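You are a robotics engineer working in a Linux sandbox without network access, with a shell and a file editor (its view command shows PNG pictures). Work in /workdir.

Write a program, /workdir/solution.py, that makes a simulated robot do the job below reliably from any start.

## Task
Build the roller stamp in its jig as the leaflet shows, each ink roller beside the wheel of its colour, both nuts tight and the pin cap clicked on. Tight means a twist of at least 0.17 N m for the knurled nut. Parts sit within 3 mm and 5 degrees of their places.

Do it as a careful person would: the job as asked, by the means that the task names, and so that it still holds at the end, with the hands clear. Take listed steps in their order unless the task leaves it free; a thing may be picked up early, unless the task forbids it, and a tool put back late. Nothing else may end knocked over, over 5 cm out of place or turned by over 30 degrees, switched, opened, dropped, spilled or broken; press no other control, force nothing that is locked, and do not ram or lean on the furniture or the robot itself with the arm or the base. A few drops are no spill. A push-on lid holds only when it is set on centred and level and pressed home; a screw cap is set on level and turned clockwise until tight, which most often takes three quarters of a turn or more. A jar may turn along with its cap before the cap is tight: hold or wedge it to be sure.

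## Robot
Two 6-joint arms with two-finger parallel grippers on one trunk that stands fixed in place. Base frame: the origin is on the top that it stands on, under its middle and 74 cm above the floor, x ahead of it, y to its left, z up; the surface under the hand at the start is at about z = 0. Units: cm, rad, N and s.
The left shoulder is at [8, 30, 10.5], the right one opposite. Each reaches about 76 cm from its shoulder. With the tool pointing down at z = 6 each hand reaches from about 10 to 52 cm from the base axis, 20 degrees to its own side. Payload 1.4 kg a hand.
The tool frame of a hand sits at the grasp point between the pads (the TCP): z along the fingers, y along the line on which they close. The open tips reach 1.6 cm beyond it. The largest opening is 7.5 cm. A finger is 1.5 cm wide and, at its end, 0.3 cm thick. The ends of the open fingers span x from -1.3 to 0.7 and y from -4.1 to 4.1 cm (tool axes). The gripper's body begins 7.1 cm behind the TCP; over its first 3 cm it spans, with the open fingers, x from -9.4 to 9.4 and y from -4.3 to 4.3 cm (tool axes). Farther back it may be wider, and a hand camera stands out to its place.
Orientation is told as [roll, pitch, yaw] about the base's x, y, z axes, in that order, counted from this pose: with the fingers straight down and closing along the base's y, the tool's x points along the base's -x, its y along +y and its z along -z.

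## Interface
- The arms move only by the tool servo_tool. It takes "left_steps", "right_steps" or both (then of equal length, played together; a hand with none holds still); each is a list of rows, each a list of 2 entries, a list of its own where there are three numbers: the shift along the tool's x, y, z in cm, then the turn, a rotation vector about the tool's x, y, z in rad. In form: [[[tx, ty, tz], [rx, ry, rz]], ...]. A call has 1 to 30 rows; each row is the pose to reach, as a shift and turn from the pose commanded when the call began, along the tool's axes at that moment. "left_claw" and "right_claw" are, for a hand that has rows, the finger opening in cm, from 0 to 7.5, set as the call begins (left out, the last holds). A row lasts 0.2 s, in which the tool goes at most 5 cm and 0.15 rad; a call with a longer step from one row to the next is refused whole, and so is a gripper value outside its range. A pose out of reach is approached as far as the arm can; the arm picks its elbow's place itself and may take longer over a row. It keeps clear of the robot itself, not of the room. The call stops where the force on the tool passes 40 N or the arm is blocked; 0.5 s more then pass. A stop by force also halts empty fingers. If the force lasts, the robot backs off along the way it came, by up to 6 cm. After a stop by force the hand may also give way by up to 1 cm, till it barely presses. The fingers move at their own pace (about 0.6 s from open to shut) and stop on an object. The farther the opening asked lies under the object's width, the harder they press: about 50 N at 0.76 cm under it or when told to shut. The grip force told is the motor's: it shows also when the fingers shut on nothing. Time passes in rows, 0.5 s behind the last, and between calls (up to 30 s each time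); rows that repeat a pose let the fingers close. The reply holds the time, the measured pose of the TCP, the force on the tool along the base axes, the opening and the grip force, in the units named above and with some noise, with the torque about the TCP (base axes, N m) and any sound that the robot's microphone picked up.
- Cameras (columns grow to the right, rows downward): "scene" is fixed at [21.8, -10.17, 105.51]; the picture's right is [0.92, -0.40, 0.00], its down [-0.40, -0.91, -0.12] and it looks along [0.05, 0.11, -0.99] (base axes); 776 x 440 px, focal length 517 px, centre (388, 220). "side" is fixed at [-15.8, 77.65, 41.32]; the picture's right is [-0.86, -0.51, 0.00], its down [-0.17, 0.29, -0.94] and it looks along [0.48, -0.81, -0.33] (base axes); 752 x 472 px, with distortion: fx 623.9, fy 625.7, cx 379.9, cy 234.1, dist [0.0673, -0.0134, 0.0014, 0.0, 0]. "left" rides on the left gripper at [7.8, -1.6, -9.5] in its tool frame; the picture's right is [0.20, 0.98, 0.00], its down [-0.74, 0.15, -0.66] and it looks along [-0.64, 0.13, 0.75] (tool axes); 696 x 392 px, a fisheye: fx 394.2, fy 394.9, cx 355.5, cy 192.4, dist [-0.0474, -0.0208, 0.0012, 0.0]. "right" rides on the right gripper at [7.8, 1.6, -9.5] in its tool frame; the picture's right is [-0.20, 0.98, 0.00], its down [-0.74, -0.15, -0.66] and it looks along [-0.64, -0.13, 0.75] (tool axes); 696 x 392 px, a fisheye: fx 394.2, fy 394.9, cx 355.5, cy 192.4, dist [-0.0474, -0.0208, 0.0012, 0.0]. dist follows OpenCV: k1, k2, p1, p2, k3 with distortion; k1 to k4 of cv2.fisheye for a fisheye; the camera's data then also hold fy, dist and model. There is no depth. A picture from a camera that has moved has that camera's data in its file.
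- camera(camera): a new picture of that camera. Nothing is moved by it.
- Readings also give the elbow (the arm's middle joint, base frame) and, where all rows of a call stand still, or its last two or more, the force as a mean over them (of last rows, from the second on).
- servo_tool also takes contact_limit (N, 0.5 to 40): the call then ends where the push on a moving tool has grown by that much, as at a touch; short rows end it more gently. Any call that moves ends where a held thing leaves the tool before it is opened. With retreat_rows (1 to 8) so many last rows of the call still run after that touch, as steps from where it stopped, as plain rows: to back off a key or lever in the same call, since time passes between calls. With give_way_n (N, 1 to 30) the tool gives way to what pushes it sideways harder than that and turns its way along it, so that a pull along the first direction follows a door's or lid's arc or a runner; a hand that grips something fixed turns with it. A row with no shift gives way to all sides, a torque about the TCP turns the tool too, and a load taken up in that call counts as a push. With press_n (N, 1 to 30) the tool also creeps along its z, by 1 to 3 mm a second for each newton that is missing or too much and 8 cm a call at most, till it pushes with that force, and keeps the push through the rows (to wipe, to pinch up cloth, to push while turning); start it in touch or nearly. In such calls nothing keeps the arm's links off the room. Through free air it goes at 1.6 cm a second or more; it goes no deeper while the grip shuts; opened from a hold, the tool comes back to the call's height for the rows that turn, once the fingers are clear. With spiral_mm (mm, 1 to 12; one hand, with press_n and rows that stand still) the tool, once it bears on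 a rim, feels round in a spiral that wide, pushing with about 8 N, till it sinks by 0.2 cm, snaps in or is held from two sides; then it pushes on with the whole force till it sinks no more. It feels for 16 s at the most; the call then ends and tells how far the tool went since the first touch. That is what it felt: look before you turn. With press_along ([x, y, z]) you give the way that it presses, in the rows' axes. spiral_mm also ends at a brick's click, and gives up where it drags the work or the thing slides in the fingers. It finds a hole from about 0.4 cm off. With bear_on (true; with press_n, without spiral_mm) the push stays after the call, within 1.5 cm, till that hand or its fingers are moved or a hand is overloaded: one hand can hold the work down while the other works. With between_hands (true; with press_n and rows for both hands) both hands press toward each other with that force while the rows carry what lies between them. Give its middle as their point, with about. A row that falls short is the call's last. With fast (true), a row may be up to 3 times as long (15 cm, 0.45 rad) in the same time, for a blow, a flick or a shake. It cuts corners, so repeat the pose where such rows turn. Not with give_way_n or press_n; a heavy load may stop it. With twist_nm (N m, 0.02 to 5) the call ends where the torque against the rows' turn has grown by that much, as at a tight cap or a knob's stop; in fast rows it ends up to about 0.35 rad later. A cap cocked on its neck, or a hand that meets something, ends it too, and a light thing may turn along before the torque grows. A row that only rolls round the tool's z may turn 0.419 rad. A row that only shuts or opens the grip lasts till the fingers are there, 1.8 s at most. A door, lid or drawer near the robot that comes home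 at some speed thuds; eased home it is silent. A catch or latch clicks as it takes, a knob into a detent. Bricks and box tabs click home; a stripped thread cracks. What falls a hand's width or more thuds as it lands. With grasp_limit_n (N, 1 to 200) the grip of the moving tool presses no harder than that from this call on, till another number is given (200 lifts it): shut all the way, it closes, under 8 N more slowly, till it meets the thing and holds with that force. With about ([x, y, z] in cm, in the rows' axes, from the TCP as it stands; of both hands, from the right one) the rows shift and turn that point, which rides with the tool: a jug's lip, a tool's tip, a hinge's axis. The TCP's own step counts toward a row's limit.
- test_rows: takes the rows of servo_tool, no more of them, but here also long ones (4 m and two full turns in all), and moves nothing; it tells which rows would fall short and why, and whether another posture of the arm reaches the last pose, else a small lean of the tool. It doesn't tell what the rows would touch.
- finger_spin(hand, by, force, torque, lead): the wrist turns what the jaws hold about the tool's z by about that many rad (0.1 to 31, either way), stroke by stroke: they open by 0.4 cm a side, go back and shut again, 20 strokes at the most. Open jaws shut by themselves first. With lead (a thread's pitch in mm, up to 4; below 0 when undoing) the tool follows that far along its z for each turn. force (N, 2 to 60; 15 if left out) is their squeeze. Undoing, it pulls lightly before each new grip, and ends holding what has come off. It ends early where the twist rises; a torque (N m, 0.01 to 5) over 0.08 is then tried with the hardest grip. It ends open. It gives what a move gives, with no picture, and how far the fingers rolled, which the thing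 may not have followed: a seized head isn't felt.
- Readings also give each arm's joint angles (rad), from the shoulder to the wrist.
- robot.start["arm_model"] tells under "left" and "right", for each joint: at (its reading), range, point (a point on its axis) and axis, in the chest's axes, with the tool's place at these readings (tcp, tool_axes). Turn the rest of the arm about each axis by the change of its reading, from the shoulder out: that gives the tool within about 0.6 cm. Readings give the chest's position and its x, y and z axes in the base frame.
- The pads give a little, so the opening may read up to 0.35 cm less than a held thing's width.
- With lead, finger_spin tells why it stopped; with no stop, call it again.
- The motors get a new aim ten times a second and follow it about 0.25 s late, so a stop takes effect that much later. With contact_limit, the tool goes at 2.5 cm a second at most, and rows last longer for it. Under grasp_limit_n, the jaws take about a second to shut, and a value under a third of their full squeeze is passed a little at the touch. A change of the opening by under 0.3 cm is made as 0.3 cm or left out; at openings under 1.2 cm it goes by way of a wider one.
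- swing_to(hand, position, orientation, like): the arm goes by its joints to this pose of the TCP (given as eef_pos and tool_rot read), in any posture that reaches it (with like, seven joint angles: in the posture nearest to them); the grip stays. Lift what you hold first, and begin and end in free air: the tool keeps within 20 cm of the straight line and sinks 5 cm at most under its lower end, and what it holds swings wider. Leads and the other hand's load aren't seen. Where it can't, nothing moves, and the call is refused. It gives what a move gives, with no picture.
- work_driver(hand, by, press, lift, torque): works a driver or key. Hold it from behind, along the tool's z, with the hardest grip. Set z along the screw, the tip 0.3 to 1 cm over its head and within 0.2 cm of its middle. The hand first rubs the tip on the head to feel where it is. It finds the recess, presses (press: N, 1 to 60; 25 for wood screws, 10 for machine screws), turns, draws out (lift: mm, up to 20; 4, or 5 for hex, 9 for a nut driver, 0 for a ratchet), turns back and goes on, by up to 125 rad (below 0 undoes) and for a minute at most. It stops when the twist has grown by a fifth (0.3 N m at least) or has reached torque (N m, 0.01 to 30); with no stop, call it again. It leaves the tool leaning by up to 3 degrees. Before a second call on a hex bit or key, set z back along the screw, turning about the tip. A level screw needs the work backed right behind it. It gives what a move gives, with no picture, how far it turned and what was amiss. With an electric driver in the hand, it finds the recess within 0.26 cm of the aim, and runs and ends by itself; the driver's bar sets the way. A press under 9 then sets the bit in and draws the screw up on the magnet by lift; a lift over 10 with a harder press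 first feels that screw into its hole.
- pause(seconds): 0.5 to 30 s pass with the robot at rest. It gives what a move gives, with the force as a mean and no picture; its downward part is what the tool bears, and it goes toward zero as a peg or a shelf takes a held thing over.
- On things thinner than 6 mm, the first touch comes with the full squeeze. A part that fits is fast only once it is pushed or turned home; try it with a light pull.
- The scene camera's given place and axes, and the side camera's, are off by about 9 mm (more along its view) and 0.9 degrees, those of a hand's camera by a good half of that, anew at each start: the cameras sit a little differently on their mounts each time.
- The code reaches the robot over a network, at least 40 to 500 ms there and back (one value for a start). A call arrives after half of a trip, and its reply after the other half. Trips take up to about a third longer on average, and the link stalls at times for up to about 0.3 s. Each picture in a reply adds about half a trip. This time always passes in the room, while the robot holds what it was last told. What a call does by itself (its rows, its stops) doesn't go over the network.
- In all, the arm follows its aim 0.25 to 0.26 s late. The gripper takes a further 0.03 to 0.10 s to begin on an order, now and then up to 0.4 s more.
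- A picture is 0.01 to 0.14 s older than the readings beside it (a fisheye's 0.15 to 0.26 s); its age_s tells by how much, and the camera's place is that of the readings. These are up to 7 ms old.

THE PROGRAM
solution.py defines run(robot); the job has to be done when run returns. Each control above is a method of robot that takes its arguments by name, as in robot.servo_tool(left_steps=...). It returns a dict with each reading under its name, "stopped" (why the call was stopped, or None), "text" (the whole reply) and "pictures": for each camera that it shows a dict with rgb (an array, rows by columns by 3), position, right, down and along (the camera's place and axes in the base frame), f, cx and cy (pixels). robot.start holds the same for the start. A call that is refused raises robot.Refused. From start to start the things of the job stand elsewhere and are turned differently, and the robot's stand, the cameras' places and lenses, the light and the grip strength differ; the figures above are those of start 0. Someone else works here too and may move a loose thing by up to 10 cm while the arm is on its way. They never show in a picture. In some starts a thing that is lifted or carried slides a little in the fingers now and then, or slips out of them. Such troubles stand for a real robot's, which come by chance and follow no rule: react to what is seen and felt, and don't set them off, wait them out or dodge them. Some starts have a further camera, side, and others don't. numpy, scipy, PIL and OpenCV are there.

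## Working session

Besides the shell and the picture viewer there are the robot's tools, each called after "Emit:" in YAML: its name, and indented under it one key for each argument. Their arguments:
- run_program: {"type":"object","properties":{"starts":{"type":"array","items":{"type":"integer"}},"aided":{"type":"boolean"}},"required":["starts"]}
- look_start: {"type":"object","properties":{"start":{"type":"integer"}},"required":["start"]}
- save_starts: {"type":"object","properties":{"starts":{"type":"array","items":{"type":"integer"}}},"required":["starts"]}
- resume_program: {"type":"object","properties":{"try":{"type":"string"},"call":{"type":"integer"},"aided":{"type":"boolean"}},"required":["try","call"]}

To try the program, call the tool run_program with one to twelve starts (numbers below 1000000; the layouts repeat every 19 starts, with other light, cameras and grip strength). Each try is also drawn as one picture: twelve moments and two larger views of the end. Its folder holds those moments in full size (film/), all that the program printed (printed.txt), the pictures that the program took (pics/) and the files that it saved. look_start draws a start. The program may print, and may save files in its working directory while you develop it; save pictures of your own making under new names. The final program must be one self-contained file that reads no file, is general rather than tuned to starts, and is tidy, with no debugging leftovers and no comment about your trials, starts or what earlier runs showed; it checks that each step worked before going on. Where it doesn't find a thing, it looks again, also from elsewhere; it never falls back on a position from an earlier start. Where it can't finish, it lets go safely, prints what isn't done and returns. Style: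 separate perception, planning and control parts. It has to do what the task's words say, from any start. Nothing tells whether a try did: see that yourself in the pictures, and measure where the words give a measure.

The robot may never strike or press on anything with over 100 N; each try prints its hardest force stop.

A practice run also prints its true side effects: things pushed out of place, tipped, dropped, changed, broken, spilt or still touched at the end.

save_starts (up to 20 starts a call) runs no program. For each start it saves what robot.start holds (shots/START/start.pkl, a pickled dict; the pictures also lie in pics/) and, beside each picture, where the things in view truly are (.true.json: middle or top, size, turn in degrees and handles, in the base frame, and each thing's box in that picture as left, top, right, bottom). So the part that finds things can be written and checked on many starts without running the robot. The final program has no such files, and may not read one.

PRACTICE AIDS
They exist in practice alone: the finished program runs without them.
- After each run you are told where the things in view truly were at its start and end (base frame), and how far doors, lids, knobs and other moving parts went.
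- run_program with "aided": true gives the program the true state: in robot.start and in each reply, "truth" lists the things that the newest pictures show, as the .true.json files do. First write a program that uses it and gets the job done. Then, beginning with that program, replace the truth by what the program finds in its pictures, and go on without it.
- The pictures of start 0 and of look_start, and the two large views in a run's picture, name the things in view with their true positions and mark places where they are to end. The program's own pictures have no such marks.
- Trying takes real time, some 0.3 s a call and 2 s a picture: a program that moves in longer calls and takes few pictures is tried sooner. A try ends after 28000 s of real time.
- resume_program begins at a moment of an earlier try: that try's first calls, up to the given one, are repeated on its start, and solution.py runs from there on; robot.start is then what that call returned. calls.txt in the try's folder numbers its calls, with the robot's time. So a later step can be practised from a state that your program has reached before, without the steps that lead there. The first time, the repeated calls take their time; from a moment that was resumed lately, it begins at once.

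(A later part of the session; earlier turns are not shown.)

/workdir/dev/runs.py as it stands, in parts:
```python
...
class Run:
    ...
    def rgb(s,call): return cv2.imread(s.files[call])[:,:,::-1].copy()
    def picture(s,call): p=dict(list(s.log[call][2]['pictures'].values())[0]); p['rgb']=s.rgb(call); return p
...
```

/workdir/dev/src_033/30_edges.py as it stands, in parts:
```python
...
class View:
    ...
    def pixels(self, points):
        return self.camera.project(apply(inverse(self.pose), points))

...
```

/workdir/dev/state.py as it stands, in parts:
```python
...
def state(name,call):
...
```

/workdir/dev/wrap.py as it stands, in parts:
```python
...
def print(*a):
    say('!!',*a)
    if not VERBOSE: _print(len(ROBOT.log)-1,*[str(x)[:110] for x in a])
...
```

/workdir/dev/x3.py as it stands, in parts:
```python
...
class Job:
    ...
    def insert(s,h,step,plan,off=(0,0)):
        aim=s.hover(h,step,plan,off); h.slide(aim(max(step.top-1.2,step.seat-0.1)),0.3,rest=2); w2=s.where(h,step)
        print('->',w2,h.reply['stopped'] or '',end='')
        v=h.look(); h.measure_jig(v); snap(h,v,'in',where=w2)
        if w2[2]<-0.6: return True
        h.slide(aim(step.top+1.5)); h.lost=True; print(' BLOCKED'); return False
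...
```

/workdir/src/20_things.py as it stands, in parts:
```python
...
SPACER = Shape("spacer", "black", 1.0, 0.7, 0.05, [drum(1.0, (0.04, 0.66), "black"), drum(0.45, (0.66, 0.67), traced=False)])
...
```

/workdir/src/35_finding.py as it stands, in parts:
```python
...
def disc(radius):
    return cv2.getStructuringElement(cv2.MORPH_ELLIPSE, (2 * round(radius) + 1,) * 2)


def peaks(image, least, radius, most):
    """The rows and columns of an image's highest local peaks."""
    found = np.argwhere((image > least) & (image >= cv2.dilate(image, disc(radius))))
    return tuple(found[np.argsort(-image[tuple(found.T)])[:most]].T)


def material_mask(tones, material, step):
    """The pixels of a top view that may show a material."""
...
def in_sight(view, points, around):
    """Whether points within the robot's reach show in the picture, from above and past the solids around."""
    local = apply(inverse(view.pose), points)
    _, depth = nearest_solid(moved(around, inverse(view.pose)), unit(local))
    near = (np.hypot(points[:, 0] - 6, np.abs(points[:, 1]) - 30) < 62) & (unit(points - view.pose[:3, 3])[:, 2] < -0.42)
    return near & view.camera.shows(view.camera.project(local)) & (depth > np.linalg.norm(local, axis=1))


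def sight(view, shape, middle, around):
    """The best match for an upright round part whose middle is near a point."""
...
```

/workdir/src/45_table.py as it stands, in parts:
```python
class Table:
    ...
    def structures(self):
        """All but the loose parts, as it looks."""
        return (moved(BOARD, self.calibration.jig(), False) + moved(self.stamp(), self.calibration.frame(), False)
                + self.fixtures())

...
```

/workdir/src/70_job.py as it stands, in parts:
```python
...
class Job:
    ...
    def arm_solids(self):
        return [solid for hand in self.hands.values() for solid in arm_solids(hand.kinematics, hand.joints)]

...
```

```bash
cd /workdir; cat src/50_planning.py src/60_control.py
```

```text
# ======================================================================================
# Planning: where the hand has room, how to hold each part, and how to get there
# ======================================================================================

TILTS = (0.0, 0.1, 0.2, 0.32, 0.45, 0.6, -0.25, -0.45, -0.6)
YAWS = np.linspace(-np.pi, np.pi, 36, endpoint=False)


@lru_cache(maxsize=None)
def hand_spheres(side, width):
    """Middles and radii of spheres that fill the gripper and its camera, in the tool's axes."""
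    sections, spheres = np.array(FINGER).T, []
    for z in (1.45, 1.1, 0.6, 0.0, -0.7, -1.4, -2.2, -3.1, -4.1, -5.2):
        front, back, inner, outer = (np.interp(-z, -sections[0], values) for values in sections[1:])
        radius = (outer - inner) / 2
        spheres += [(x, sign * (width / 2 + inner + radius), z, radius)
                    for x in np.linspace(back + radius, front - radius, 4 if z > 0.5 else 6) for sign in (-1, 1)]
    spheres += [(x, y, -7.5, 1.3) for x in np.linspace(-8.1, -0.5, 5) for y in np.linspace(-3.3, 3.3, 5)]
    camera = camera_mount(side)[:3, 3]
    spheres += [(*(camera + [0.5, 0, -0.5]), 2.3)] + [(x, camera[1] * x / 8, -11.2, 1.2) for x in (0.0, 2.0, 4.0)]
    return np.array(spheres + [(-4.4, 0, z, 3.3) for z in (-11.0, -14.5)])


def load_spheres(shape, held):
    """Spheres round a part that sits in the tool's axes at `held`."""
    middles = [(0, y, z) for y in ((-6.2, -3.1, 0, 3.1, 6.2) if shape is PLATE else (0,))
               for z in np.arange(0.3, shape.height, 1.5)]
    radius = min(shape.radius, 0.8)
    ring = (shape.radius - radius) * rot(YAWS[::6, None] * UP)[:, 0]
    return np.array([(*point, radius) for middle in middles for point in apply(held, ring + middle)])


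def clearance(kinematics, joints, spheres, obstacles, floor=True, enough=3.0):
    """For each row of joint angles, the least gap between the arm and the obstacles."""
    tool, hinges = kinematics.chain(joints)
    links = np.linspace(hinges[:, 1], hinges[:, 2], 5, axis=1)
    points = np.concatenate([spheres[:, :3] @ tool[:, :3, :3].transpose(0, 2, 1) + tool[:, None, :3, 3],
                             links, hinges[:, 3:]], 1)
    radii = np.broadcast_to(np.r_[spheres[:, 3], np.full(6, 4.8)], points.shape[:2])
    gaps = np.minimum(points[..., 2] - radii, enough) if floor else np.full(radii.shape, enough)
    low, high = points - (radii + enough)[..., None], points + (radii + enough)[..., None]
    for solid in obstacles:
        least, most = solid.corners.min(0), solid.corners.max(0)
        rows = np.flatnonzero(np.all((low.min(1) < most) & (high.max(1) > least), axis=-1))
        row, column = np.nonzero(np.all((low[rows] < most) & (high[rows] > least), axis=-1))
        near = rows[row], column
        gaps[near] = np.minimum(gaps[near], solid.distance(points[near]) - radii[near])
    return gaps.min(1)


def hand_axes(tilt, yaw):
    """The tool's axes; `tilt` points the fingers away from the camera."""
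    return rot(UP * yaw) @ rot([0, -tilt, 0]) @ TOOL_DOWN


def hold(shape, tilt, yaw):
    """The tool's pose on a part, in the part's frame."""
    axes = hand_axes(tilt, yaw)
    return pose(UP * (shape.pinch + 0.6 * np.sin(abs(tilt))) - axes @ TIP, axes)


def grasp(part, tilt, yaw):
    """The tool's pose on a loose part, with the fingertips kept off the table."""
    return shifted(part.pose @ hold(part.shape, tilt, yaw), UP * max(0.0, 0.03 - part.pose[2, 3] - part.shape.pinch))


def headroom(shape):
    """How far above its grasp the hand is clear of a part."""
    return max(shape.height - shape.pinch, 1.6)


def column(frame, rises):
    """A pose at several heights."""
    return np.array([shifted(frame, UP * rise) for rise in rises])


def column_room(kinematics, tools, rises, spheres, obstacles):
    """For each tool pose and rise: the joints' room to their limits, and the gap to the obstacles."""
    joints, room = (a.reshape(len(tools), len(rises), -1) for a in
                    kinematics.solve(np.concatenate([column(tool, rises) for tool in tools])))
    gaps = np.zeros(room.shape[:2])
    reached = room[..., 0] > 0
    if reached.any():
        gaps[reached] = clearance(kinematics, joints[reached], spheres, obstacles, floor=False, enough=2.0)
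    return room[..., 0], gaps


def tightness(room, gap, least=0.1):
    """A cost that grows as a joint nears its limit or the hand nears something; inf if it's too near."""
    cost = (0.06 / np.maximum(room, 0.01)) ** 2 + (0.5 / np.maximum(gap, 0.1)) ** 2 + 200 * np.maximum(0.1 - gap, 0)
    return np.where((room > 0.035) & (gap > least), cost, np.inf)


def tilt_cost(tilt):
    """Upright is best; tilted back, the camera looks down too steeply to tell heights well."""
    return 4.0 * abs(tilt) + 3.0 * (tilt < 0)


Pick = namedtuple("Pick", "cost side tilt yaw opening part")
Place = namedtuple("Place", "cost yaw release sweep")
COST = attrgetter("cost")


def hidden_share(part, eyes, obstacles):
    """How much of a part's top is hidden from each of some points."""
    shares = np.zeros(len(eyes))
    for way in ((1, 0, 0), (0, 1, 0), (-1, 0, 0), (0, -1, 0)):
        point = apply(part.pose, 0.7 * part.shape.radius * np.array(way) + UP * part.shape.height)
        _, depth = nearest_solid(moved(obstacles, pose(-point)), unit(eyes - point))
        shares += (depth < np.linalg.norm(eyes - point, axis=1)) / 4
    return shares


def plan_picks(kinematics, side, tilt, part, obstacles, tried=()):
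    """The ways to take a part off the table, or to set it down there; ways like those tried cost more."""
    shape = part.shape
    yaws = np.array([-np.pi / 2, np.pi / 2]) if shape is PLATE else YAWS
    tools = np.array([grasp(part, tilt, yaw) for yaw in yaws])
    rises = np.r_[0.0, 0.7, 1.5, np.linspace(2.5, headroom(shape) + 3.0, 3)]
    obstacles = [solid for solid in obstacles if solid not in GUARDS and solid.distance(part.pose[:3, 3]) < 35]
    extras = 8.0 * hidden_share(part, (tools @ camera_mount(side))[:, :3, 3] + UP * 2.0, obstacles)
    for old in tried:
        if old.side == side and old.part.shape is shape and apart(old.part.pose, part.pose) < 2.0:
            extras += 15 * np.exp(-(wrap(yaws - old.yaw) / 0.5) ** 2 - ((tilt - old.tilt) / 0.3) ** 2)
    picks = []
    for margin, extra in ((0.8, 0.0), (0.35, 2.0)):
        opening = 2 * (shape.radius + margin)
        room, gaps = column_room(kinematics, tools, rises, hand_spheres(side, opening), obstacles)
        leeway = column_room(kinematics, tools, rises[::2], hand_spheres(side, opening), GUARDS)[1].min(1)
        costs = tightness(room.min(1), gaps.min(1), -0.15) + extras + extra
        costs += np.where(leeway > -0.9, 10 * np.maximum(0.8 - leeway, 0), np.inf)
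        picks += [Pick(cost, side, tilt, yaw, opening, part) for cost, yaw in zip(costs, yaws) if np.isfinite(cost)]
    return sorted(picks, key=COST)


def plan_first_look(kinematics, pick, obstacles):
    """A tool pose over a pick; for a tall part it stands back, so that the camera sees all of it."""
    shape = pick.part.shape
    tool = shifted(grasp(pick.part, pick.tilt, pick.yaw), UP * (headroom(shape) + 3.0))
    back = unit(tool[:3, 0] * [1, 1, 0]) * shape.height * (shape is GRIP)
    return (first_clear(kinematics, pick.side, [shifted(tool, back * share) for share in (0.5, 0.3)], obstacles) + [tool])[0]


def plan_places(kinematics, side, tool, step, frame, obstacles):
    """The ways to lead a part down its rod with the tool at a pose in the part's frame. Each has the
    part's yaw, the height at which the hand has to let go, and how far it can turn a nut from there."""
    shape = step.shape
    yaws = np.zeros(1) if shape is PLATE else YAWS
    tools = np.array([frame @ flat_pose(0, step.y, yaw) @ tool for yaw in yaws])
    heights = np.r_[step.top + 1.5, np.linspace(step.top, step.seat, int((step.top - step.seat) / 0.7) + 2)]
    above = [solid for solid in obstacles if solid.corners[:, 2].max() > step.seat + shape.pinch + 0.05]
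    width = 2 * shape.radius + (1.6 if shape is NUT else 0.3)
    room, gaps = column_room(kinematics, tools, heights, hand_spheres(side, width), above)
    room, gaps = np.minimum.accumulate(room, 1), np.minimum.accumulate(gaps, 1)
    costs = tightness(room, gaps) + 0.3 * (heights - step.seat) + np.maximum(heights - step.seat - 4.0, 0) * 3
    costs[:, heights > max(step.top - 1.3, step.seat + 0.01)] = np.inf
    releases, costs, sweeps = heights[costs.argmin(1)], costs.min(1), np.zeros(len(yaws))
    if shape is NUT:
        free = np.cumprod([np.roll(costs < 2.5, k) for k in range(len(yaws))], axis=0)
        sweeps = (free.sum(0) - 1) * 2 * np.pi / len(yaws)
        costs = np.where(sweeps > 0.6, costs + 8 / np.maximum(sweeps, 0.1), np.inf)
    return sorted(Place(*values) for values in zip(costs, yaws, releases, sweeps) if np.isfinite(values[0]))


class Planner:
    """Chooses the hand, the part and the grasp for a step."""

    DOUBT_COST, FAIR_COST = 40.0, 20.0

    def __init__(self, table, step):
        self.table, self.step = table, step
        self.arms = {side: table.calibration.kinematics(side) for side in SIDES}
        self.place_cost = lru_cache(maxsize=None)(self.place_cost)

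    def place_cost(self, side, tilt, yaw=0.0):
        obstacles = self.table.obstacles(side, self.table.parts(self.step.shape))
        places = plan_places(self.arms[side], side, hold(self.step.shape, tilt, yaw), self.step,
                             self.table.calibration.frame(), obstacles)
        return (places[0].cost if places else np.inf) + tilt_cost(tilt)

    def picks(self, part, leaving):
        """The best way to take a part for each hand and tilt; for the plate also for each side of it."""
        obstacles, count = {side: self.table.obstacles(side, [leaving]) for side in SIDES}, 4 if part.shape is PLATE else 1
        return [pick for side, tilt in product(SIDES, TILTS)
                for pick in plan_picks(self.arms[side], side, tilt, part, obstacles[side], self.table.tried)[:count]]

    def through(self, pick):
        """A pick with the cost of the placing that follows it."""
        return pick._replace(cost=pick.cost + self.place_cost(pick.side, pick.tilt, pick.yaw * (pick.part.shape is PLATE)))

    def relays(self, picks, spots):
        """For some spots on the table: a pick, and a way to set that part down there for a better grasp."""
        part = picks[0].part
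        for spot in spots:
            ways = self.picks(part._replace(pose=flat_pose(*spot[:2], heading(self.table.calibration.jig()))), part)
            onward = min((self.through(way).cost for way in ways), default=np.inf)
            for pick, way in product(picks, ways):
                if (pick.side, pick.tilt) == (way.side, way.tilt) and (part.shape is not PLATE or pick.yaw == way.yaw):
                    yield pick._replace(cost=pick.cost + way.cost + tilt_cost(pick.tilt) + onward + 10), way

    def choose(self, spots):
        """The best pick, and where to set the part down if it can't go to its rod with that grasp."""
        options = []
        parts = sorted((part for part in self.table.parts(self.step.shape) if part.score > 0.6), key=self.table.credit, reverse=True)
        for part in parts:
            doubt = self.DOUBT_COST * (self.table.credit(parts[0]) - self.table.credit(part))
            if doubt < min((pick.cost for pick, _ in options), default=np.inf):
                picks = [pick._replace(cost=pick.cost + doubt) for pick in self.picks(part, part)]
                options += [(self.through(pick), None) for pick in picks]
                if picks and min(pick.cost for pick, _ in options) > self.FAIR_COST:
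                    options += self.relays(picks, spots)
        options = [option for option in options if np.isfinite(option[0].cost)]
        return min(options, key=lambda option: option[0].cost, default=(None, None))

    def regrasp(self):
        """The best hand and tilt for a part that is on its rod."""
        return min(product(SIDES, TILTS), key=lambda way: self.place_cost(*way))


def plan_spots(table, view, shape, count=6):
    """Bare spots on the table before the jig, well apart from each other, where both hands may reach."""
    jig = table.calibration.jig()[:3, 3]
    places = np.array(list(product(np.arange(12, jig[0] + 6, 2.0), np.arange(-24, 24.1, 2.0), [0.0])))
    size = np.abs(shape.hull.corners[:, :2]).max()
    gaps = np.min([solid.distance(places + UP * 0.3) for solid in table.obstacles()], axis=0) - size
    merits = np.minimum(gaps, 6.0) - 0.25 * np.linalg.norm(places - [24.0, jig[1] / 3, 0.0], axis=1)
    merits[(gaps < 1.0) | ~find_bare_spots(view, places, size + 0.5)] = -np.inf
    spots = []
    while len(spots) < count and np.isfinite(merits.max()):
        spots.append(places[merits.argmax()])
        merits[np.linalg.norm(places - spots[-1], axis=1) < 5.0] = -np.inf
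    return spots


def first_clear(kinematics, side, tools, obstacles):
    """The first of some tool poses that the arm reaches with room to spare, as a list of one or none."""
    room, gaps = column_room(kinematics, tools, [0.0], hand_spheres(side, 7.5), obstacles)
    return [tool for tool, fits in zip(tools, (room[:, 0] > 0.08) & (gaps[:, 0] > 1.5)) if fits][:1]


def plan_jig_views(kinematics, side, jig, obstacles):
    """Tool poses from which the hand's camera sees the jig, from several sides."""
    dx, dy, _ = jig[:3, 3] - kinematics.base
    views = []
    for turn, lead in ((0.0, 0.65), (0.8, 0.55), (-0.8, 0.55), (0.0, 0.45)):
        tools = [flat_pose(*jig[:2, 3], np.arctan2(dy, dx) + turn * share)
                 @ pose((-(height - 5) * np.tan(lead + tilt), 0, height), hand_axes(tilt, 0)) @ pose(-camera_mount(side)[:3, 3])
                 for share, height, tilt in product((1.0, 0.7, 0.4), (27, 24), TILTS[:5])]
        views += first_clear(kinematics, side, tools, obstacles)
    return views


def plan_lookouts(kinematics, side, obstacles):
    """Tool poses from which the hand's camera sees the table round the arm."""
    views = []
    for swing, reach in ((-0.2, 14), (-0.2, 32), (0.4, 32), (0.4, 14), (1.0, 14), (1.0, 32)):
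        tools = [flat_pose(*kinematics.base[:2], kinematics.hand * swing) @ pose((reach, 0, 19), hand_axes(tilt, 0))
                 for tilt in (-0.2, *TILTS[:6])]
        views += first_clear(kinematics, side, tools, obstacles)
    return views


def joint_path(corners, step=0.08):
    """Rows of joint angles, at most a step apart, along straight lines through some corners."""
    legs = [np.linspace(a, b, int(np.abs(b - a).max() / step) + 2)[1:] for a, b in zip(corners, corners[1:]) if (a != b).any()]
    return np.vstack(legs or corners[-1:])


def route(kinematics, start, goal, spheres, obstacles):
    """Rows of joint angles from start to goal: the shortest of some arches that keeps clear."""
    lifts = np.array([[0, 0, 0, 0, 0, 0], [0, -0.12, -0.03, 0, 0, 0], [0, -0.3, 0.05, -0.05, 0, 0], [0, -0.6, 0.3, -0.15, 0, 0]])
    ends = clearance(kinematics, np.array([start, goal]), spheres, obstacles)
    options = []
    for up, down in product(lifts, lifts):
        corners = [start, *np.clip([start + up, goal + down], *(kinematics.limits + [0.05, -0.05]).T), goal]
        path = joint_path(corners, 0.03)
        along = np.cumsum(np.linalg.norm(np.diff(kinematics.forward(np.vstack([start, path]))[:, :3, 3], axis=0), axis=1))
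        wanted = np.minimum(np.minimum(ends[0] + 0.2 * along, ends[1] + 0.2 * (along[-1] - along)) - 0.3, 2.5)
        lack = max(0.0, (wanted - clearance(kinematics, path, spheres, obstacles)).max())
        options.append((200 * lack + along[-1], len(options), corners))
        if not lack and len(options) == 1:
            break
    return joint_path(min(options)[2])
# ======================================================================================
# Control: one arm
# ======================================================================================

class Mishap(Exception):
    """Something didn't go as it should."""


class Arm:
    """Leads an arm along paths of true joint angles, with its friction and play allowed for."""

    FRICTION = np.array([8.0, 9.0, 20.0, 20.5, 17.5, 18.0]) / 1000
    DROOP = np.array([0.0, -3.5, -2.5, 0.0, 0.0, 0.0]) / 1000
    PLAY = np.array([3.0, 1.2, 0.0, 1.0, 1.0, 3.3]) / 1000

    def __init__(self, robot, side, calibration):
        self.robot, self.side, self.calibration = robot, side, calibration
        self.nominal = calibration.nominal[side]
        self.way = np.zeros(6)
        self.read(robot.start)
        self.command = self.reading.copy()

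    def call(self, control, **arguments):
        try:
            return getattr(self.robot, control)(**arguments)
        except self.robot.Refused as refusal:
            raise Mishap(f"the {self.side} arm refused a move: {refusal}") from refusal

    def read(self, reply):
        axes = Rotation.from_euler("xyz", reply[f"{self.side}_tool_rot"]).as_matrix() @ TOOL_DOWN
        self.reading = self.nominal.solve(pose(reply[f"{self.side}_eef_pos"], axes))[0]
        self.width = reply[f"{self.side}_width"]
        self.reply = reply

    @property
    def kinematics(self):
        return self.calibration.kinematics(self.side)

    @property
    def joints(self):
        return self.reading - self.PLAY * self.way + self.calibration.offsets(self.side, self.reading)

    @property
    def tool(self):
        return self.kinematics.forward(self.joints)

    def aim(self, joints, way):
        """The command that brings the joints to these angles, moving the given way."""
        friction = self.FRICTION + np.eye(6)[1] * 0.0226 * abs(self.nominal.loads(joints)[1] + 0.03)
        reading = joints - self.calibration.offsets(self.side, joints - self.joints + self.reading)
        return np.clip(reading + way * (friction + self.PLAY) + self.DROOP, *self.nominal.limits.T)

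    def follow(self, path, width=None, rest=1):
        """Goes through rows of joint angles; a joint that turns round is first wound up for it."""
        commands, last, way = [], self.joints, self.way
        for joints in path:
            turned = np.where(np.abs(joints - last) > 0.0012, np.sign(joints - last), way)
            if not commands and (turned != way).any():
                commands.append(np.where(turned != way, self.aim(last, turned), self.command))
            way, last = turned, np.where(np.abs(joints - last) > 0.0012, joints, last)
            commands.append(self.aim(joints, way))
        self.way = way
        self.send(commands + commands[-1:] * rest, width)

    def send(self, commands, width=None, **options):
        """Sends joint commands as rows of tool poses."""
        rows, last = [], self.command
        for command in commands:
            step = pose_step(self.nominal.forward(last), self.nominal.forward(command))
            count = int(max(np.linalg.norm(step[:3]) / 4.5, np.linalg.norm(step[3:]) / 0.135)) + 1
            rows += list(np.linspace(last, command, count + 1)[1:])
            last = command
        for first in range(0, len(rows), 30):
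            origin = self.nominal.forward(self.command)
            steps = [pose_step(origin, self.nominal.forward(row)).reshape(2, 3).tolist() for row in rows[first:first + 30]]
            claw = {} if width is None else {f"{self.side}_claw": float(np.clip(width, 0, 7.5))}
            self.read(self.call("servo_tool", **{f"{self.side}_steps": steps}, **claw, **options))
            self.command = rows[first:first + 30][-1]
            if self.reply["stopped"]:
                self.command = self.reading.copy()
                raise Mishap(self.reply["stopped"])
            if f"{self.side} hand out of reach" in self.reply["text"]:
                self.command = self.reading.copy()
                self.anchor()
                raise Mishap(f"the {self.side} hand can't get where it should")

    def anchor(self):
        """Commands an absolute pose, so that the rows' starting point is known."""
        self.command = np.clip(self.command, *(self.nominal.limits + [0.02, -0.02]).T)
        target = self.nominal.forward(self.command)
        angles = Rotation.from_matrix(target[:3, :3] @ TOOL_DOWN).as_euler("xyz")
        self.read(self.call("swing_to", hand=self.side, position=target[:3, 3].tolist(), orientation=angles.tolist(),
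                            like=np.insert(self.command, 2, 0.0).tolist()))

    def grip(self, width, **options):
        self.send([self.command], width, **options)

    def look(self):
        view = View(self.robot.camera(camera=self.side)["pictures"][self.side])
        told = self.nominal.solve(view.camera.told @ inverse(camera_mount(self.side)))[0]
        view.side, view.width, view.joints = self.side, self.width, told - self.PLAY * self.way
        self.reading = told
        self.calibration.place(view)
        return view
```

```bash
cd /workdir; cat dev/state.py; cat dev/wrap.py; ls; ls tries 2>/dev/null | tail -8; cat dev/sub.py
```

```text
"""state(RUN, call): the present code with the job's state at the last check before a call"""
import sys; sys.path.insert(0,'/workdir/dev')
from runs import *
def state(name,call):
    R=Run(name); c=R.check(call); G={'RESUME':c['data'],'VERBOSE':True}
    for f in sorted(glob.glob('/workdir/src/*.py'))+['/workdir/dev/wrap.py']: exec(compile(open(f).read(),f,'exec'),G)
    class Fake:
        class Refused(Exception): pass
        start=c['data']['start']
    G['ROBOT']=G['Logged'](Fake()); job=G['Job'](G['ROBOT'])
    return R,G,job
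import pickle, time, sys, traceback, base64
np.set_printoptions(precision=2,suppress=True,linewidth=200)
BY={st.shape.name:st.shape for st in STEPS}
RESUME=globals().get('RESUME'); VERBOSE=globals().get('VERBOSE',False)
class Logged:
    def __init__(s,robot): s._r=robot; s.Refused=robot.Refused; s.start=robot.start; s.log=[('start',{},s._slim(robot.start))]; s.clock=0
    def _slim(s,r):
        r=dict(r); r['pictures']={c:{k:v for k,v in p.items() if k!='rgb'} for c,p in (r.get('pictures') or {}).items()}; return r
    def __getattr__(s,name):
        def call(**a):
            try: r=getattr(s._r,name)(**a)
            except s.Refused as e: s.log.append((name,a,{'refused':str(e)})); raise
            s.log.append((name,a,s._slim(r))); s.clock=r.get('clock',s.clock)
            if r.get('heard'): say('heard',r['heard'])
            if r.get('stopped'): say('STOP',r['stopped'])
            return r
        return call
NOTES=[]; LINES=[]
def note(tag,**k): NOTES.append(dict(tag=tag,call=len(ROBOT.log)-1,**k))
def say(*a):
    LINES.append('%4d %5.0f '%(len(ROBOT.log)-1,ROBOT.clock)+' '.join('%.2f'%x if isinstance(x,float) else str(x) for x in a))
    if VERBOSE: sys.stdout.write(LINES[-1]+'\n')
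_print=print
def print(*a):
    say('!!',*a)
    if not VERBOSE: _print(len(ROBOT.log)-1,*[str(x)[:110] for x in a])
def freeze(x):
    if isinstance(x,Shape): return ('__shape',x.name)
    if isinstance(x,tuple) and hasattr(x,'_fields'): return ('__nt',type(x).__name__,[freeze(y) for y in x])
    if isinstance(x,list): return [freeze(y) for y in x]
    if isinstance(x,dict): return {k:freeze(v) for k,v in x.items() if k not in ('robot','table','calibration','nominal','hands','reply','parked')}
    return x.copy() if isinstance(x,np.ndarray) else x
def thaw(x):
    if isinstance(x,tuple) and len(x) and isinstance(x[0],str) and x[0]=='__shape': return BY[x[1]]
    if isinstance(x,tuple) and len(x) and isinstance(x[0],str) and x[0]=='__nt': return globals()[x[1]](*[thaw(y) for y in x[2]])
    if isinstance(x,list): return [thaw(y) for y in x]
    if isinstance(x,dict): return {k:thaw(v) for k,v in x.items()}
    return x.copy() if isinstance(x,np.ndarray) else x
def parts_of(job): return [job,job.table,job.calibration,*job.hands.values()]
def wrapper(owner,name):
    def deco(f):
        old=getattr(owner,name) if owner else globals()[name]
        def new(*a,**k): return f(old,*a,**k)
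        setattr(owner,name,new) if owner else globals().__setitem__(name,new)
    return deco
@wrapper(Job,'__init__')
def _(old,s,robot):
    global JOB
    JOB=s; s.index=0
    if RESUME: robot.start=RESUME['start']
    old(s,robot)
    if RESUME:
        for o,d in zip(parts_of(s),RESUME['state']): o.__dict__.update(thaw(d))
        c=s.calibration
        if len(c.state)==75: c.state=np.insert(c.state,9,0); c.spread=np.insert(np.insert(c.spread,9,0,0),9,0,1)
@wrapper(Job,'tasks')
def _(old,s): return old(s)[s.index:globals().get('UNTIL')]
@wrapper(Job,'attempt')
def _(old,s,name,task,recover):
    if 'withdraw' in name: return old(s,name,task,recover)
    def noted():
        note('check',index=s.index,data=dict(start=ROBOT.start,state=[freeze(o.__dict__) for o in parts_of(s)])); say('==',s.index,name); task()
    r=old(s,name,noted,recover); s.index+=1; return r
@wrapper(None,'fit_outline')
def _(old,view,bodies,placing,size,fixed=()):
    fit=old(view,bodies,placing,size,fixed); kind=sys._getframe(2).f_code.co_name
    if kind=='spy': return fit
    if kind=='attempt': kind='fit_load'
    if kind=='match': kind=sys._getframe(3).f_code.co_name
    if kind!='find_plate':
        e=visible_edges(view.camera,[x for b,f in zip(bodies,placing(fit.x)) for x in moved(b,f)]+list(fixed),2.5); f,seen=find_edges(view,e,2.5) if len(e.points) else ([],[])
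        note('fit',kind=kind,pixels=np.float16(e.pixels),found=np.float16(f),seen=np.array(seen),support=fit.support,count=fit.count,x=fit.x)
        say('   ',kind.split('_')[1],'%.2f/%d x2 %.0f'%(fit.support,fit.count,fit.x@fit.x),'LOW' if fit.support<0.65 else '')
    return fit
@wrapper(None,'presence')
def _(old,*a): r=old(*a); say('    presence',r and float(r)); return r
@wrapper(Table,'survey')
def _(old,s,view,solids):
    r=old(s,view,solids); note('survey',seen=freeze(r),pose=view.pose.copy())
    if not hasattr(view,'side') and len(s.built)>0:
        for p in r:
            if p.score>0.75 and all(apart(p.pose,q.pose)>1.5 for q in LAST): say('NEW',p.shape.name,p.pose[:2,3],p.score)
    if not hasattr(view,'side'): LAST[:]=s.loose
    else: say('    near',*['%s(%.1f,%.1f)%.0f'%(p.shape.name[:8],*p.pose[:2,3],100*p.score) for p in r[:5]])
    return r
LAST=[]
@wrapper(Hand,'take')
def _(old,s,pick):
    say('take',pick.part.shape.name,pick.side,'tilt',pick.tilt,'yaw',float(pick.yaw),pick.part.pose[:2,3],'score',float(pick.part.score),'cost',float(pick.cost)); return old(s,pick)
@wrapper(Hand,'measure_load')
def _(old,s,view):
    h=s.held.copy(); old(s,view); d=s.held@inverse(h); say('    held shift',(s.held-h)[:3,3],'turn',rot_log(d[:3,:3]),'w',float(s.width))
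@wrapper(Hand,'slide')
def _(old,s,tool,*a,**k):
    old(s,tool,*a,**k)
    if k.get('rest')!=0: say('    slide',sys._getframe(2).f_code.co_name,'err',(s.tool-tool)[:3,3],'z',float(s.tool[2,3]))
@wrapper(Hand,'land')
def _(old,s,tool,*a,**k):
    try: old(s,tool,*a,**k)
    finally:
        e=np.linalg.norm((s.tool-tool)[:3,3])
        if e>0.5: say('    land',sys._getframe(2).f_code.co_name,'err',(s.tool-tool)[:3,3])
@wrapper(Hand,'measure_jig')
def _(old,s,view,step=None):
    r=old(s,view,step)
    if step and r and step.shape in (NUT,CAP,PLATE): say('    height',float(s.calibration.state[9]-step.seat))
    return r
@wrapper(Hand,'hover')
def _(old,s,step,place,beside):
    old(s,step,place,beside); say('    hover',s.load_offset(step),'beside',beside,'release',float(place.release-step.seat))
@wrapper(Hand,'nudge')
def _(old,s,*a): r=old(s,*a); say('    nudge',float(r),'w',float(s.width)); return r
@wrapper(Hand,'set_down')
def _(old,s,way): say('set_down',way.part.pose[:2,3]); old(s,way)
_run=run
def run(robot):
    global ROBOT
    ROBOT=Logged(robot)
    try: _run(ROBOT)
    except Exception: print(traceback.format_exc()[-110:]); say(traceback.format_exc()[-600:])
    finally:
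        if not VERBOSE: pickle.dump((ROBOT.log,NOTES),open('log.pkl','wb')); open('lines.txt','w').write('\n'.join(LINES)+'\n')
build.py
dev
pics
runs
shots
solution.py
src
start0
def sub(f,a,b,n=1):
    import glob
    f=glob.glob('/workdir/src/'+f+'*')[0]
    s=open(f).read(); assert s.count(a)>=1,(f,a); assert n==0 or s.count(a)==n,(f,a,s.count(a)); open(f,'w').write(s.replace(a,b))
def between(f,a,b,new):
    import glob
    f=glob.glob('/workdir/src/'+f+'*')[0]
    s=open(f).read(); i=s.index(a); j=s.index(b,i) if b else len(s); open(f,'w').write(s[:i]+new+s[j:])
```

```bash
cd /workdir; ls runs | tail -5; ls runs/034_start18 | head; grep -n "!!\|take \|NEW" runs/034_start18/lines.txt | tail -30; tail -60 runs/034_start18/lines.txt | head -40; cat dev/runs.py
```

```text
033_start4
034_start14
034_start16
034_start17
034_start18
calls.txt
film
film.png
lines.txt
log.pkl
pics
printed.txt
solution.py
40:  59   130 take spacer left tilt 0.00 yaw 0.17 [43.49 22.77] score 0.91 cost 1.73
44:  68   152     slide take err [-0.09  0.05  0.03] z 1.66
45:  72   158     slide take err [ 0.39 -0.02  0.43] z 5.06
58:  89   187 take yellow wheel left tilt 0.00 yaw 2.09 [36.35 48.12] score 0.88 cost 1.22
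62:  98   206     slide take err [0.04 0.08 0.05] z 1.78
63: 102   213     slide take err [0.28 0.13 0.36] z 5.09
76: 121   244 take spacer left tilt 0.00 yaw -1.75 [18.52 22.45] score 0.91 cost 1.16
80: 130   265     slide take err [-0.13  0.12  0.11] z 1.74
81: 134   271     slide take err [ 0.32 -0.14  0.19] z 4.82
94: 154   309 take green wheel left tilt 0.00 yaw 1.92 [24.26 42.94] score 0.83 cost 0.70
98: 163   327     slide take err [-0.   -0.01  0.07] z 1.80
99: 167   333     slide take err [0.31 0.21 0.23] z 4.96
112: 183   366 take spacer left tilt 0.00 yaw -0.35 [13.2  58.35] score 0.91 cost 0.97
116: 192   384     slide take err [-0.03  0.1   0.07] z 1.70
117: 196   390     slide take err [0.22 0.32 0.31] z 4.94
130: 211   415 take blue wheel left tilt 0.45 yaw 0.70 [46.15 64.94] score 0.82 cost 2.11
133: 216   428     land take err [-0.19 -0.2  -0.42]
135: 220   433     slide take err [-0.1   0.13  0.03] z 1.92
136: 224   441     slide take err [0.23 0.19 0.42] z 5.30
150: 246   476 !! mounting the spacer: no spacer can be taken to its rod
153: 252   490 !! mounting the spacer: no spacer can be taken to its rod
156: 258   503 !! mounting the spacer: no spacer can be taken to its rod
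159: 264   516 !! mounting the spacer: no spacer can be taken to its rod
162: 270   529 !! mounting the spacer: no spacer can be taken to its rod
165: 276   542 !! mounting the spacer: no spacer can be taken to its rod
168: 282   555 !! mounting the spacer: no spacer can be taken to its rod
171: 288   568 !! mounting the spacer: no spacer can be taken to its rod
174: 294   581 !! mounting the spacer: no spacer can be taken to its rod
177: 300   594 !! mounting the spacer: no spacer can be taken to its rod
178: 302   601 !! Not done: mounting the spacer, mounting the purple wheel, mounting the red roller, mounting the yellow roller, mounting the green roller, mounting the blue roller, mounting the purple roller, mounting the grip, mounting the side plate, mounting the nut, tightening the nut, mounting the nut, tightening the nut, mounting the pin cap, clicking on the pin cap
 197   390     held shift [-0.11  0.    0.  ] turn [-0.    0.01  0.  ] w 1.92
 200   396     load 0.87/55 x2 0 
 200   396     held shift [-0.02 -0.    0.03] turn [ 0.  0. -0.] w 1.92
 200   396     jig 0.93/539 x2 1 
 202   400     hover [-0.05  0.02  0.41] beside (0, 0, 0) release 0.00
 203   402     slide thread err [ 0.02 -0.01 -0.1 ] z 12.71
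 204   404     slide mount err [ 0.01  0.   -0.17] z 8.54
 206   407     slide mount err [0.21 0.04 0.11] z 10.08
 207   407     jig 0.86/704 x2 5 
 208   409     presence 0.44
 208   409 == 7 mounting the blue wheel
 211   415 take blue wheel left tilt 0.45 yaw 0.70 [46.15 64.94] score 0.82 cost 2.11
 214   424     near spacer(39.4,65.2)85 blue whe(46.3,65.4)80
 214   424     part 0.81/108 x2 1 
 216   428     land take err [-0.19 -0.2  -0.42]
 217   428     part 0.79/107 x2 1 
 220   433     slide take err [-0.1   0.13  0.03] z 1.92
 224   441     slide take err [0.23 0.19 0.42] z 5.30
 225   441     load 0.67/99 x2 0 
 225   441     held shift [-0.02 -0.01  0.03] turn [-0.    0.02  0.  ] w 4.64
 228   447     load 0.84/100 x2 0 
 228   447     held shift [-0.03  0.    0.01] turn [-0.   -0.01  0.  ] w 4.64
 228   447     jig 0.86/200 x2 1 
 234   455     hover [-0.05 -0.02  0.36] beside (0, 0, 0) release 0.00
 235   457     slide thread err [-0.02 -0.02  0.1 ] z 13.06
 236   460     slide mount err [-0.01 -0.02 -0.14] z 9.43
 238   462     slide mount err [0.4  0.12 0.16] z 11.06
 239   462     jig 0.78/401 x2 2 
 240   464     presence 0.49
 240   464 == 8 mounting the spacer
 246   476     near green ro(44.7,17.7)95 nut(46.1,5.0)94 red roll(34.3,12.3)92 nut(47.7,23.1)89 spacer(39.0,64.7)85
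 246   476 !! mounting the spacer: no spacer can be taken to its rod
 248   483 == 8 mounting the spacer
 252   490     near green ro(44.7,17.7)95 nut(46.3,4.8)94 red roll(34.3,12.3)93 nut(47.9,23.0)89 spacer(39.0,64.6)85
 252   490 !! mounting the spacer: no spacer can be taken to its rod
 254   496 == 8 mounting the spacer
 258   503     near nut(46.3,4.9)95 green ro(44.8,17.7)95 red roll(34.4,12.3)92 nut(47.9,23.0)88 spacer(39.0,64.7)85
 258   503 !! mounting the spacer: no spacer can be taken to its rod
 260   510 == 8 mounting the spacer
 264   516     near green ro(44.8,17.6)95 nut(46.2,4.8)94 red roll(34.4,12.2)92 nut(47.7,23.0)90 spacer(38.9,64.5)84
import glob,pickle,cv2,numpy as np,sys,os
class Run:
    def __init__(s,name):
        s.dir=sorted(glob.glob(f'/workdir/runs/{name}*'),key=len)[0]; s.log,s.notes=pickle.load(open(s.dir+'/log.pkl','rb'))
        files=[x for x in sorted(glob.glob(s.dir+'/pics/*.png'),key=lambda x:int(x.split('/')[-1].split('_')[0])) if '/000_' not in x]
        s.files=dict(zip([i for i,l in enumerate(s.log) if l[0]=='camera'],files))
    def rgb(s,call): return cv2.imread(s.files[call])[:,:,::-1].copy()
    def picture(s,call): p=dict(list(s.log[call][2]['pictures'].values())[0]); p['rgb']=s.rgb(call); return p
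    def check(s,call): return [n for n in s.notes if n['tag']=='check' and n['call']<=call][-1]
    def drawn(s,call,scale=1,crop=None):
        im=cv2.resize(s.rgb(call),None,fx=scale,fy=scale,interpolation=cv2.INTER_CUBIC)
        for n in s.notes:
            if n['tag']=='fit' and n['call']==call:
                for p,a,se in zip(n['pixels'].astype(float),n['found'],n['seen']):
                    u=np.round((p+0.5)*scale-0.5).astype(int); im[u[1]:u[1]+1+(scale>2),u[0]:u[0]+1+(scale>2)]=(0,255,0) if se and abs(a)<0.9 else (255,160,0) if se else (255,0,0)
        if crop: x,y,h=crop; im=np.ascontiguousarray(im[int(max(y-h,0)*scale):int((y+h)*scale),int(max(x-h,0)*scale):int((x+h)*scale)])
        cv2.putText(im,str(call),(5,18),0,0.6,(255,0,255),2); return im
```

```bash
cd /workdir; cat > /tmp/t1.py <<'E'
import sys; sys.path.insert(0,'/workdir/dev')
from state import *
R,G,job=state('034_start18',241)
calls=[i for i in R.files if i>=240][:2]; print(calls)
v=G['View'](R.picture(calls[0])); v.pose=job.scene_pose
around=job.table.structures()+job.arm_solids()
import numpy as np
p=np.array([39.5,65.2,0.35])
print('pix',v.pixels(p), 'in_sight',G['in_sight'](v,p[None],around))
print(G['sight'](v,G['SPACER'],p,around))
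tones,shown,places=G['top_view'](v,0.9,0.2)
m=G['material_mask'](tones,'black',0.2)&shown
i=int((65.2+62)/0.2); j=int((39.5+5)/0.2)
print(m[i-8:i+9,j-8:j+9].astype(int)); print(tones[i-8:i+9:2,j-8:j+9:2,0])
x,y=v.pixels(p).astype(int)
im=R.rgb(calls[0]); c=cv2.resize(im[max(y-50,0):y+50,max(x-70,0):x+70],None,fx=5,fy=5,interpolation=cv2.INTER_CUBIC)
cv2.imwrite('/tmp/a.png',c[:,:,::-1])
E
python /tmp/t1.py
```

```text
[243, 246]
pix [270.31 164.88] in_sight [ True]
Sighting(shape=<Shape object at 0x7fd36cb96c60>, pose=array([[ 1.  ,  0.  ,  0.  , 39.41],
       [ 0.  ,  1.  ,  0.  , 64.86],
       [ 0.  ,  0.  ,  1.  ,  0.  ],
       [ 0.  ,  0.  ,  0.  ,  1.  ]]), score=0.8793659393562933)
[[0 0 0 0 0 0 0 0 0 0 0 0 0 0 0 0 0]
 [0 0 0 0 0 1 1 1 1 0 0 0 0 0 0 0 0]
 [0 0 0 0 1 1 1 1 1 1 0 0 0 0 0 0 0]
 [0 0 0 1 1 1 1 0 0 0 1 0 0 0 0 0 0]
 [0 0 0 1 1 1 0 0 0 0 1 1 0 0 0 0 0]
 [0 0 0 1 1 0 0 0 0 0 1 1 0 0 0 0 0]
 [0 0 0 1 1 0 0 0 0 1 1 1 0 0 0 0 0]
 [0 0 0 0 1 0 0 0 1 1 1 1 0 0 0 0 0]
 [0 0 0 0 0 0 1 1 1 1 1 0 0 0 0 0 0]
 [0 0 0 0 0 0 1 1 1 1 0 0 0 0 0 0 0]
 [0 0 0 0 0 0 0 0 0 0 0 0 0 0 0 0 0]
 [0 0 0 0 0 0 0 0 0 0 0 0 0 0 0 0 0]
 [0 0 0 0 0 0 0 0 0 0 0 0 0 0 0 0 0]
 [0 0 0 0 0 0 0 0 0 0 0 0 0 0 0 0 0]
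 [0 0 0 0 0 0 0 0 0 0 0 0 0 0 0 0 0]
 [0 0 0 0 0 0 0 0 0 0 0 0 0 0 0 0 0]
 [0 0 0 0 0 0 0 0 0 0 0 0 0 0 0 0 0]]
[[ 0.2   0.18  0.16 -0.1  -0.08  0.21  0.25  0.22  0.23]
 [ 0.24  0.19 -1.07 -0.68 -0.74 -0.35  0.26  0.22  0.22]
 [ 0.13  0.01 -1.08 -0.13  0.07 -0.71 -0.1   0.31  0.23]
 [ 0.19 -0.21 -0.6   0.01  0.07 -0.73 -0.51  0.26  0.23]
 [ 0.19  0.29 -0.37 -0.5  -1.15 -0.58 -0.3   0.39  0.24]
 [ 0.2   0.22  0.23 -0.34 -0.3  -0.19  0.26  0.25  0.23]
 [ 0.23  0.23  0.22  0.33  0.28  0.31  0.24  0.23  0.22]
 [ 0.25  0.24  0.23  0.24  0.25  0.23  0.23  0.23  0.22]
 [ 0.25  0.25  0.24  0.25  0.25  0.24  0.23  0.24  0.24]]
```

View /tmp/a.png

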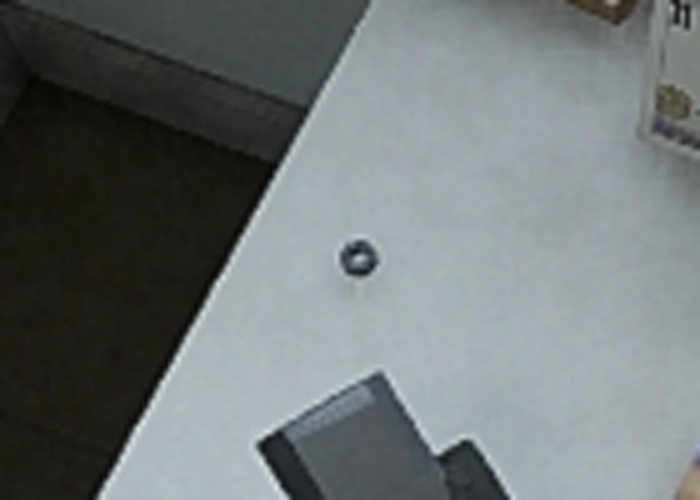

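```bash
cd /workdir; cat >> /tmp/t1.py <<'E'
globals().update({k:G[k] for k in 'top_view material_mask disc peaks in_sight sight SPACER'.split()})
step=0.2; shape=SPACER
patch=np.mean([material_mask(tones,'black',step)&shown],axis=0)
core, halo = (cv2.filter2D(patch, -1, kernel / kernel.sum()) for kernel in (disc(shape.radius / step), disc((shape.radius + 1) / step)))
img=cv2.GaussianBlur(core - halo, (0, 0), 0.3 / step)
pk=peaks(img,0.1,shape.radius/step,100); pl=places[pk]; pl[:,2]=0.35
ok=in_sight(v,pl,around)
print(len(pl),ok.sum())
for k,(a,s) in enumerate(zip(pl[ok],img[pk][ok])): print(k,a[:2],round(s,2),round(sight(v,shape,a,around).score,2))
print(img[i-4:i+5,j-4:j+5].max())
E
python /tmp/t1.py | tail -50
```

```text
 [ 0.19  0.29 -0.37 -0.5  -1.15 -0.58 -0.3   0.39  0.24]
 [ 0.2   0.22  0.23 -0.34 -0.3  -0.19  0.26  0.25  0.23]
 [ 0.23  0.23  0.22  0.33  0.28  0.31  0.24  0.23  0.22]
 [ 0.25  0.24  0.23  0.24  0.25  0.23  0.23  0.23  0.22]
 [ 0.25  0.25  0.24  0.25  0.25  0.24  0.23  0.24  0.24]]
100 43
0 [13.6 72.2] 0.43 0.41
1 [21.4 60.2] 0.41 0.43
2 [29.4 53. ] 0.41 0.43
3 [19.8 49.4] 0.4 0.58
4 [27.  48.2] 0.4 0.5
5 [27.4 63.4] 0.39 0.55
6 [22.6 47.2] 0.39 0.35
7 [15.8 51. ] 0.37 0.43
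8 [-5.  72.2] 0.37 0.42
9 [-5.  4.] 0.36 0.32
10 [ 54.2 -48.8] 0.35 0.52
11 [19.8 57. ] 0.35 0.3
12 [ 63.4 -30. ] 0.35 0.49
13 [ 11.4 -26.6] 0.35 0.44
14 [ 52.8 -17.8] 0.35 0.23
15 [ 6.2 75. ] 0.34 0.48
16 [ 54.2 -45.6] 0.33 0.45
17 [25. 60.] 0.33 0.45
18 [10. 75.] 0.33 0.44
19 [ 64.  -17.8] 0.32 0.34
20 [ 62.8 -47. ] 0.32 0.43
21 [ 57.2 -50.2] 0.31 0.42
22 [ 9. 72.] 0.31 0.19
23 [ 61.2 -16.8] 0.31 0.42
24 [-5. -7.] 0.3 0.39
25 [ 57.2 -48. ] 0.3 0.4
26 [-2.2 23.6] 0.29 0.32
27 [ 52.8 -20.8] 0.29 0.34
28 [ 62.8 -24.8] 0.29 0.4
29 [ 54.2 -34.8] 0.29 0.53
30 [ 61.6 -53.4] 0.28 0.46
31 [ 62.4 -35.4] 0.28 0.27
32 [ 5.4 17.6] 0.28 0.44
33 [ 57.  -36.4] 0.28 0.36
34 [ 63.2 -22.8] 0.28 0.22
35 [ 66.4 -31. ] 0.28 0.33
36 [ 55.  -30.6] 0.27 0.27
37 [39.2 64.6] 0.27 0.88
38 [24.2 -0.6] 0.27 0.64
39 [ 65.4 -35. ] 0.26 0.27
40 [ 54.8 -28.2] 0.26 0.39
41 [ 65.2 -36.8] 0.26 0.3
42 [ 57.8 -31.8] 0.25 0.15
0.26652401108408463
```

```bash
cd /workdir; ls dev shots; cat dev/test_find.py 2>/dev/null | head -50
```

```text
dev:
base.py
calls.py
e1.py
e2.py
e3.py
fitk.py
fitk2.py
fitk3.py
gauge.py
geo_all.py
geo_finger.py
geo_jig.py
geo_parts.py
geo_rods.py
geofit.py
goq.py
joints.py
kin.py
landmarks.py
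last.py
lines.sh
load.py
logging_robot.py
mkresume.py
nudges.sh
nutlib.py
probe.py
r3.py
r4.py
r5.py
r6.py
r7.py
replay.py
resume_data.py
runs.py
sfm.py
sfm_poses.pkl
show.py
src_016
src_028
src_033
src_old
state.py
stats.py
stiff.py
sub.py
test_cal.py
test_find.py
test_plan.py
util.py
views5.py
viz.py
worlds.pkl
wrap.py
x1.py
x2.py
x3.py
zoom.py

shots:
0
1
10
11
12
13
14
15
16
17
18
2
3
4
5
6
7
8
9
exec(open('/workdir/dev/test_cal.py').read().split("ims=[]")[0])
def name(t): return t['name'].replace(' picture','').replace(' ink','').replace(' ring','').replace('wooden ','')
ims=[]
for a in sys.argv[1:]:
    t0=time.time()
    if '_' in a: d,L,N=oldrun(a); n=int(a.split('start')[1]); v=View(picture(d,L,[i for i,l in enumerate(L) if l[1].get('camera')=='scene'][0]))
    else: n=int(a); v=View(shot(n)['pictures']['scene'])
    tr=truth(n); pl=np.array([t['centre'] for t in tr if t['name']=='side plate'][0]); J=flat_pose(*(pl[:2]-[10,4]))
    jig=find_jig(v)
    if jig is None: print(n,'no jig'); continue
    sg=np.array([1,1,1.5,.016,.016,.016]); fit=fit_outline(v,[Table.BOARD+Table.FRAME],lambda x:[inverse(v.pose@small_pose(x*sg))@J],6); v.pose=v.pose@small_pose(fit.x*sg)
    t1=time.time(); lf,ls=find_leaflet(v,J); t2=time.time()
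    around=moved(Table.BOARD+Table.FRAME,J,False)+[leaflet_solid().moved(lf)]+stand_solids()
    R=L[7][2] if False else None
    for side in SIDES:
        st=shot(n); K=Kinematics(st,side); q=np.array([-1.0, -0.6, 2.0, 1.3, np.pi / 2, 0.0]) if '_' in a else np.array(st[side+'_joint angles'])[K.JOINTS]; around+=arm_solids(K,q)
    P=find_plate(v,around); t3=time.time()
    if P: around+=moved(PLATE.solids,P[0].pose)
    S=find_round_parts(v,ROUND_SHAPES,around); t4=time.time()
    out=[];good=[]
    for s in S:
        d=[np.linalg.norm(s.pose[:2,3]-t['centre'][:2]) for t in tr if name(t)==s.shape.name]
        if d and min(d)<1.5: good.append((s.shape.name[:6],round(s.score,2),round(min(d),1)))
        else: out.append('%s(%.0f,%.0f)%.0f'%(s.shape.name[:3],*s.pose[:2,3],100*s.score))
    miss=[name(t) for t in tr if 'plate' not in t['name'] and not any(s.shape.name==name(t) and np.linalg.norm(s.pose[:2,3]-t['centre'][:2])<1.5 for s in S)]
    print(n,'%.2f'%fit.support,'L%.1f,%.1f,%.2f:%.2f'%(*(lf-J)[:2,3],heading(lf),ls),'P',*['%.1f:%.2f'%(np.linalg.norm(p.pose[:2,3]-pl[:2]),p.score) for p in P[:2]],'|',*min(good,key=lambda g:g[1])[:2],max(g[2] for g in good),miss or '',*out)
    im=v.rgb.astype(np.uint8)
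    for so in around[-22:]: cv2.polylines(im,[cv2.convexHull(v.pixels(so.corners).astype(np.int32))],True,(0,255,0))
    for u in v.pixels(apply(lf,leaflet_lines()[0])): cv2.circle(im,tuple(u.astype(int).tolist()),2,(255,0,0),-1)
    ims.append(im)
print(t1-t0,t2-t1,t3-t2,t4-t3); sheet(ims[-4:],'/tmp/a.png',2,1)
```

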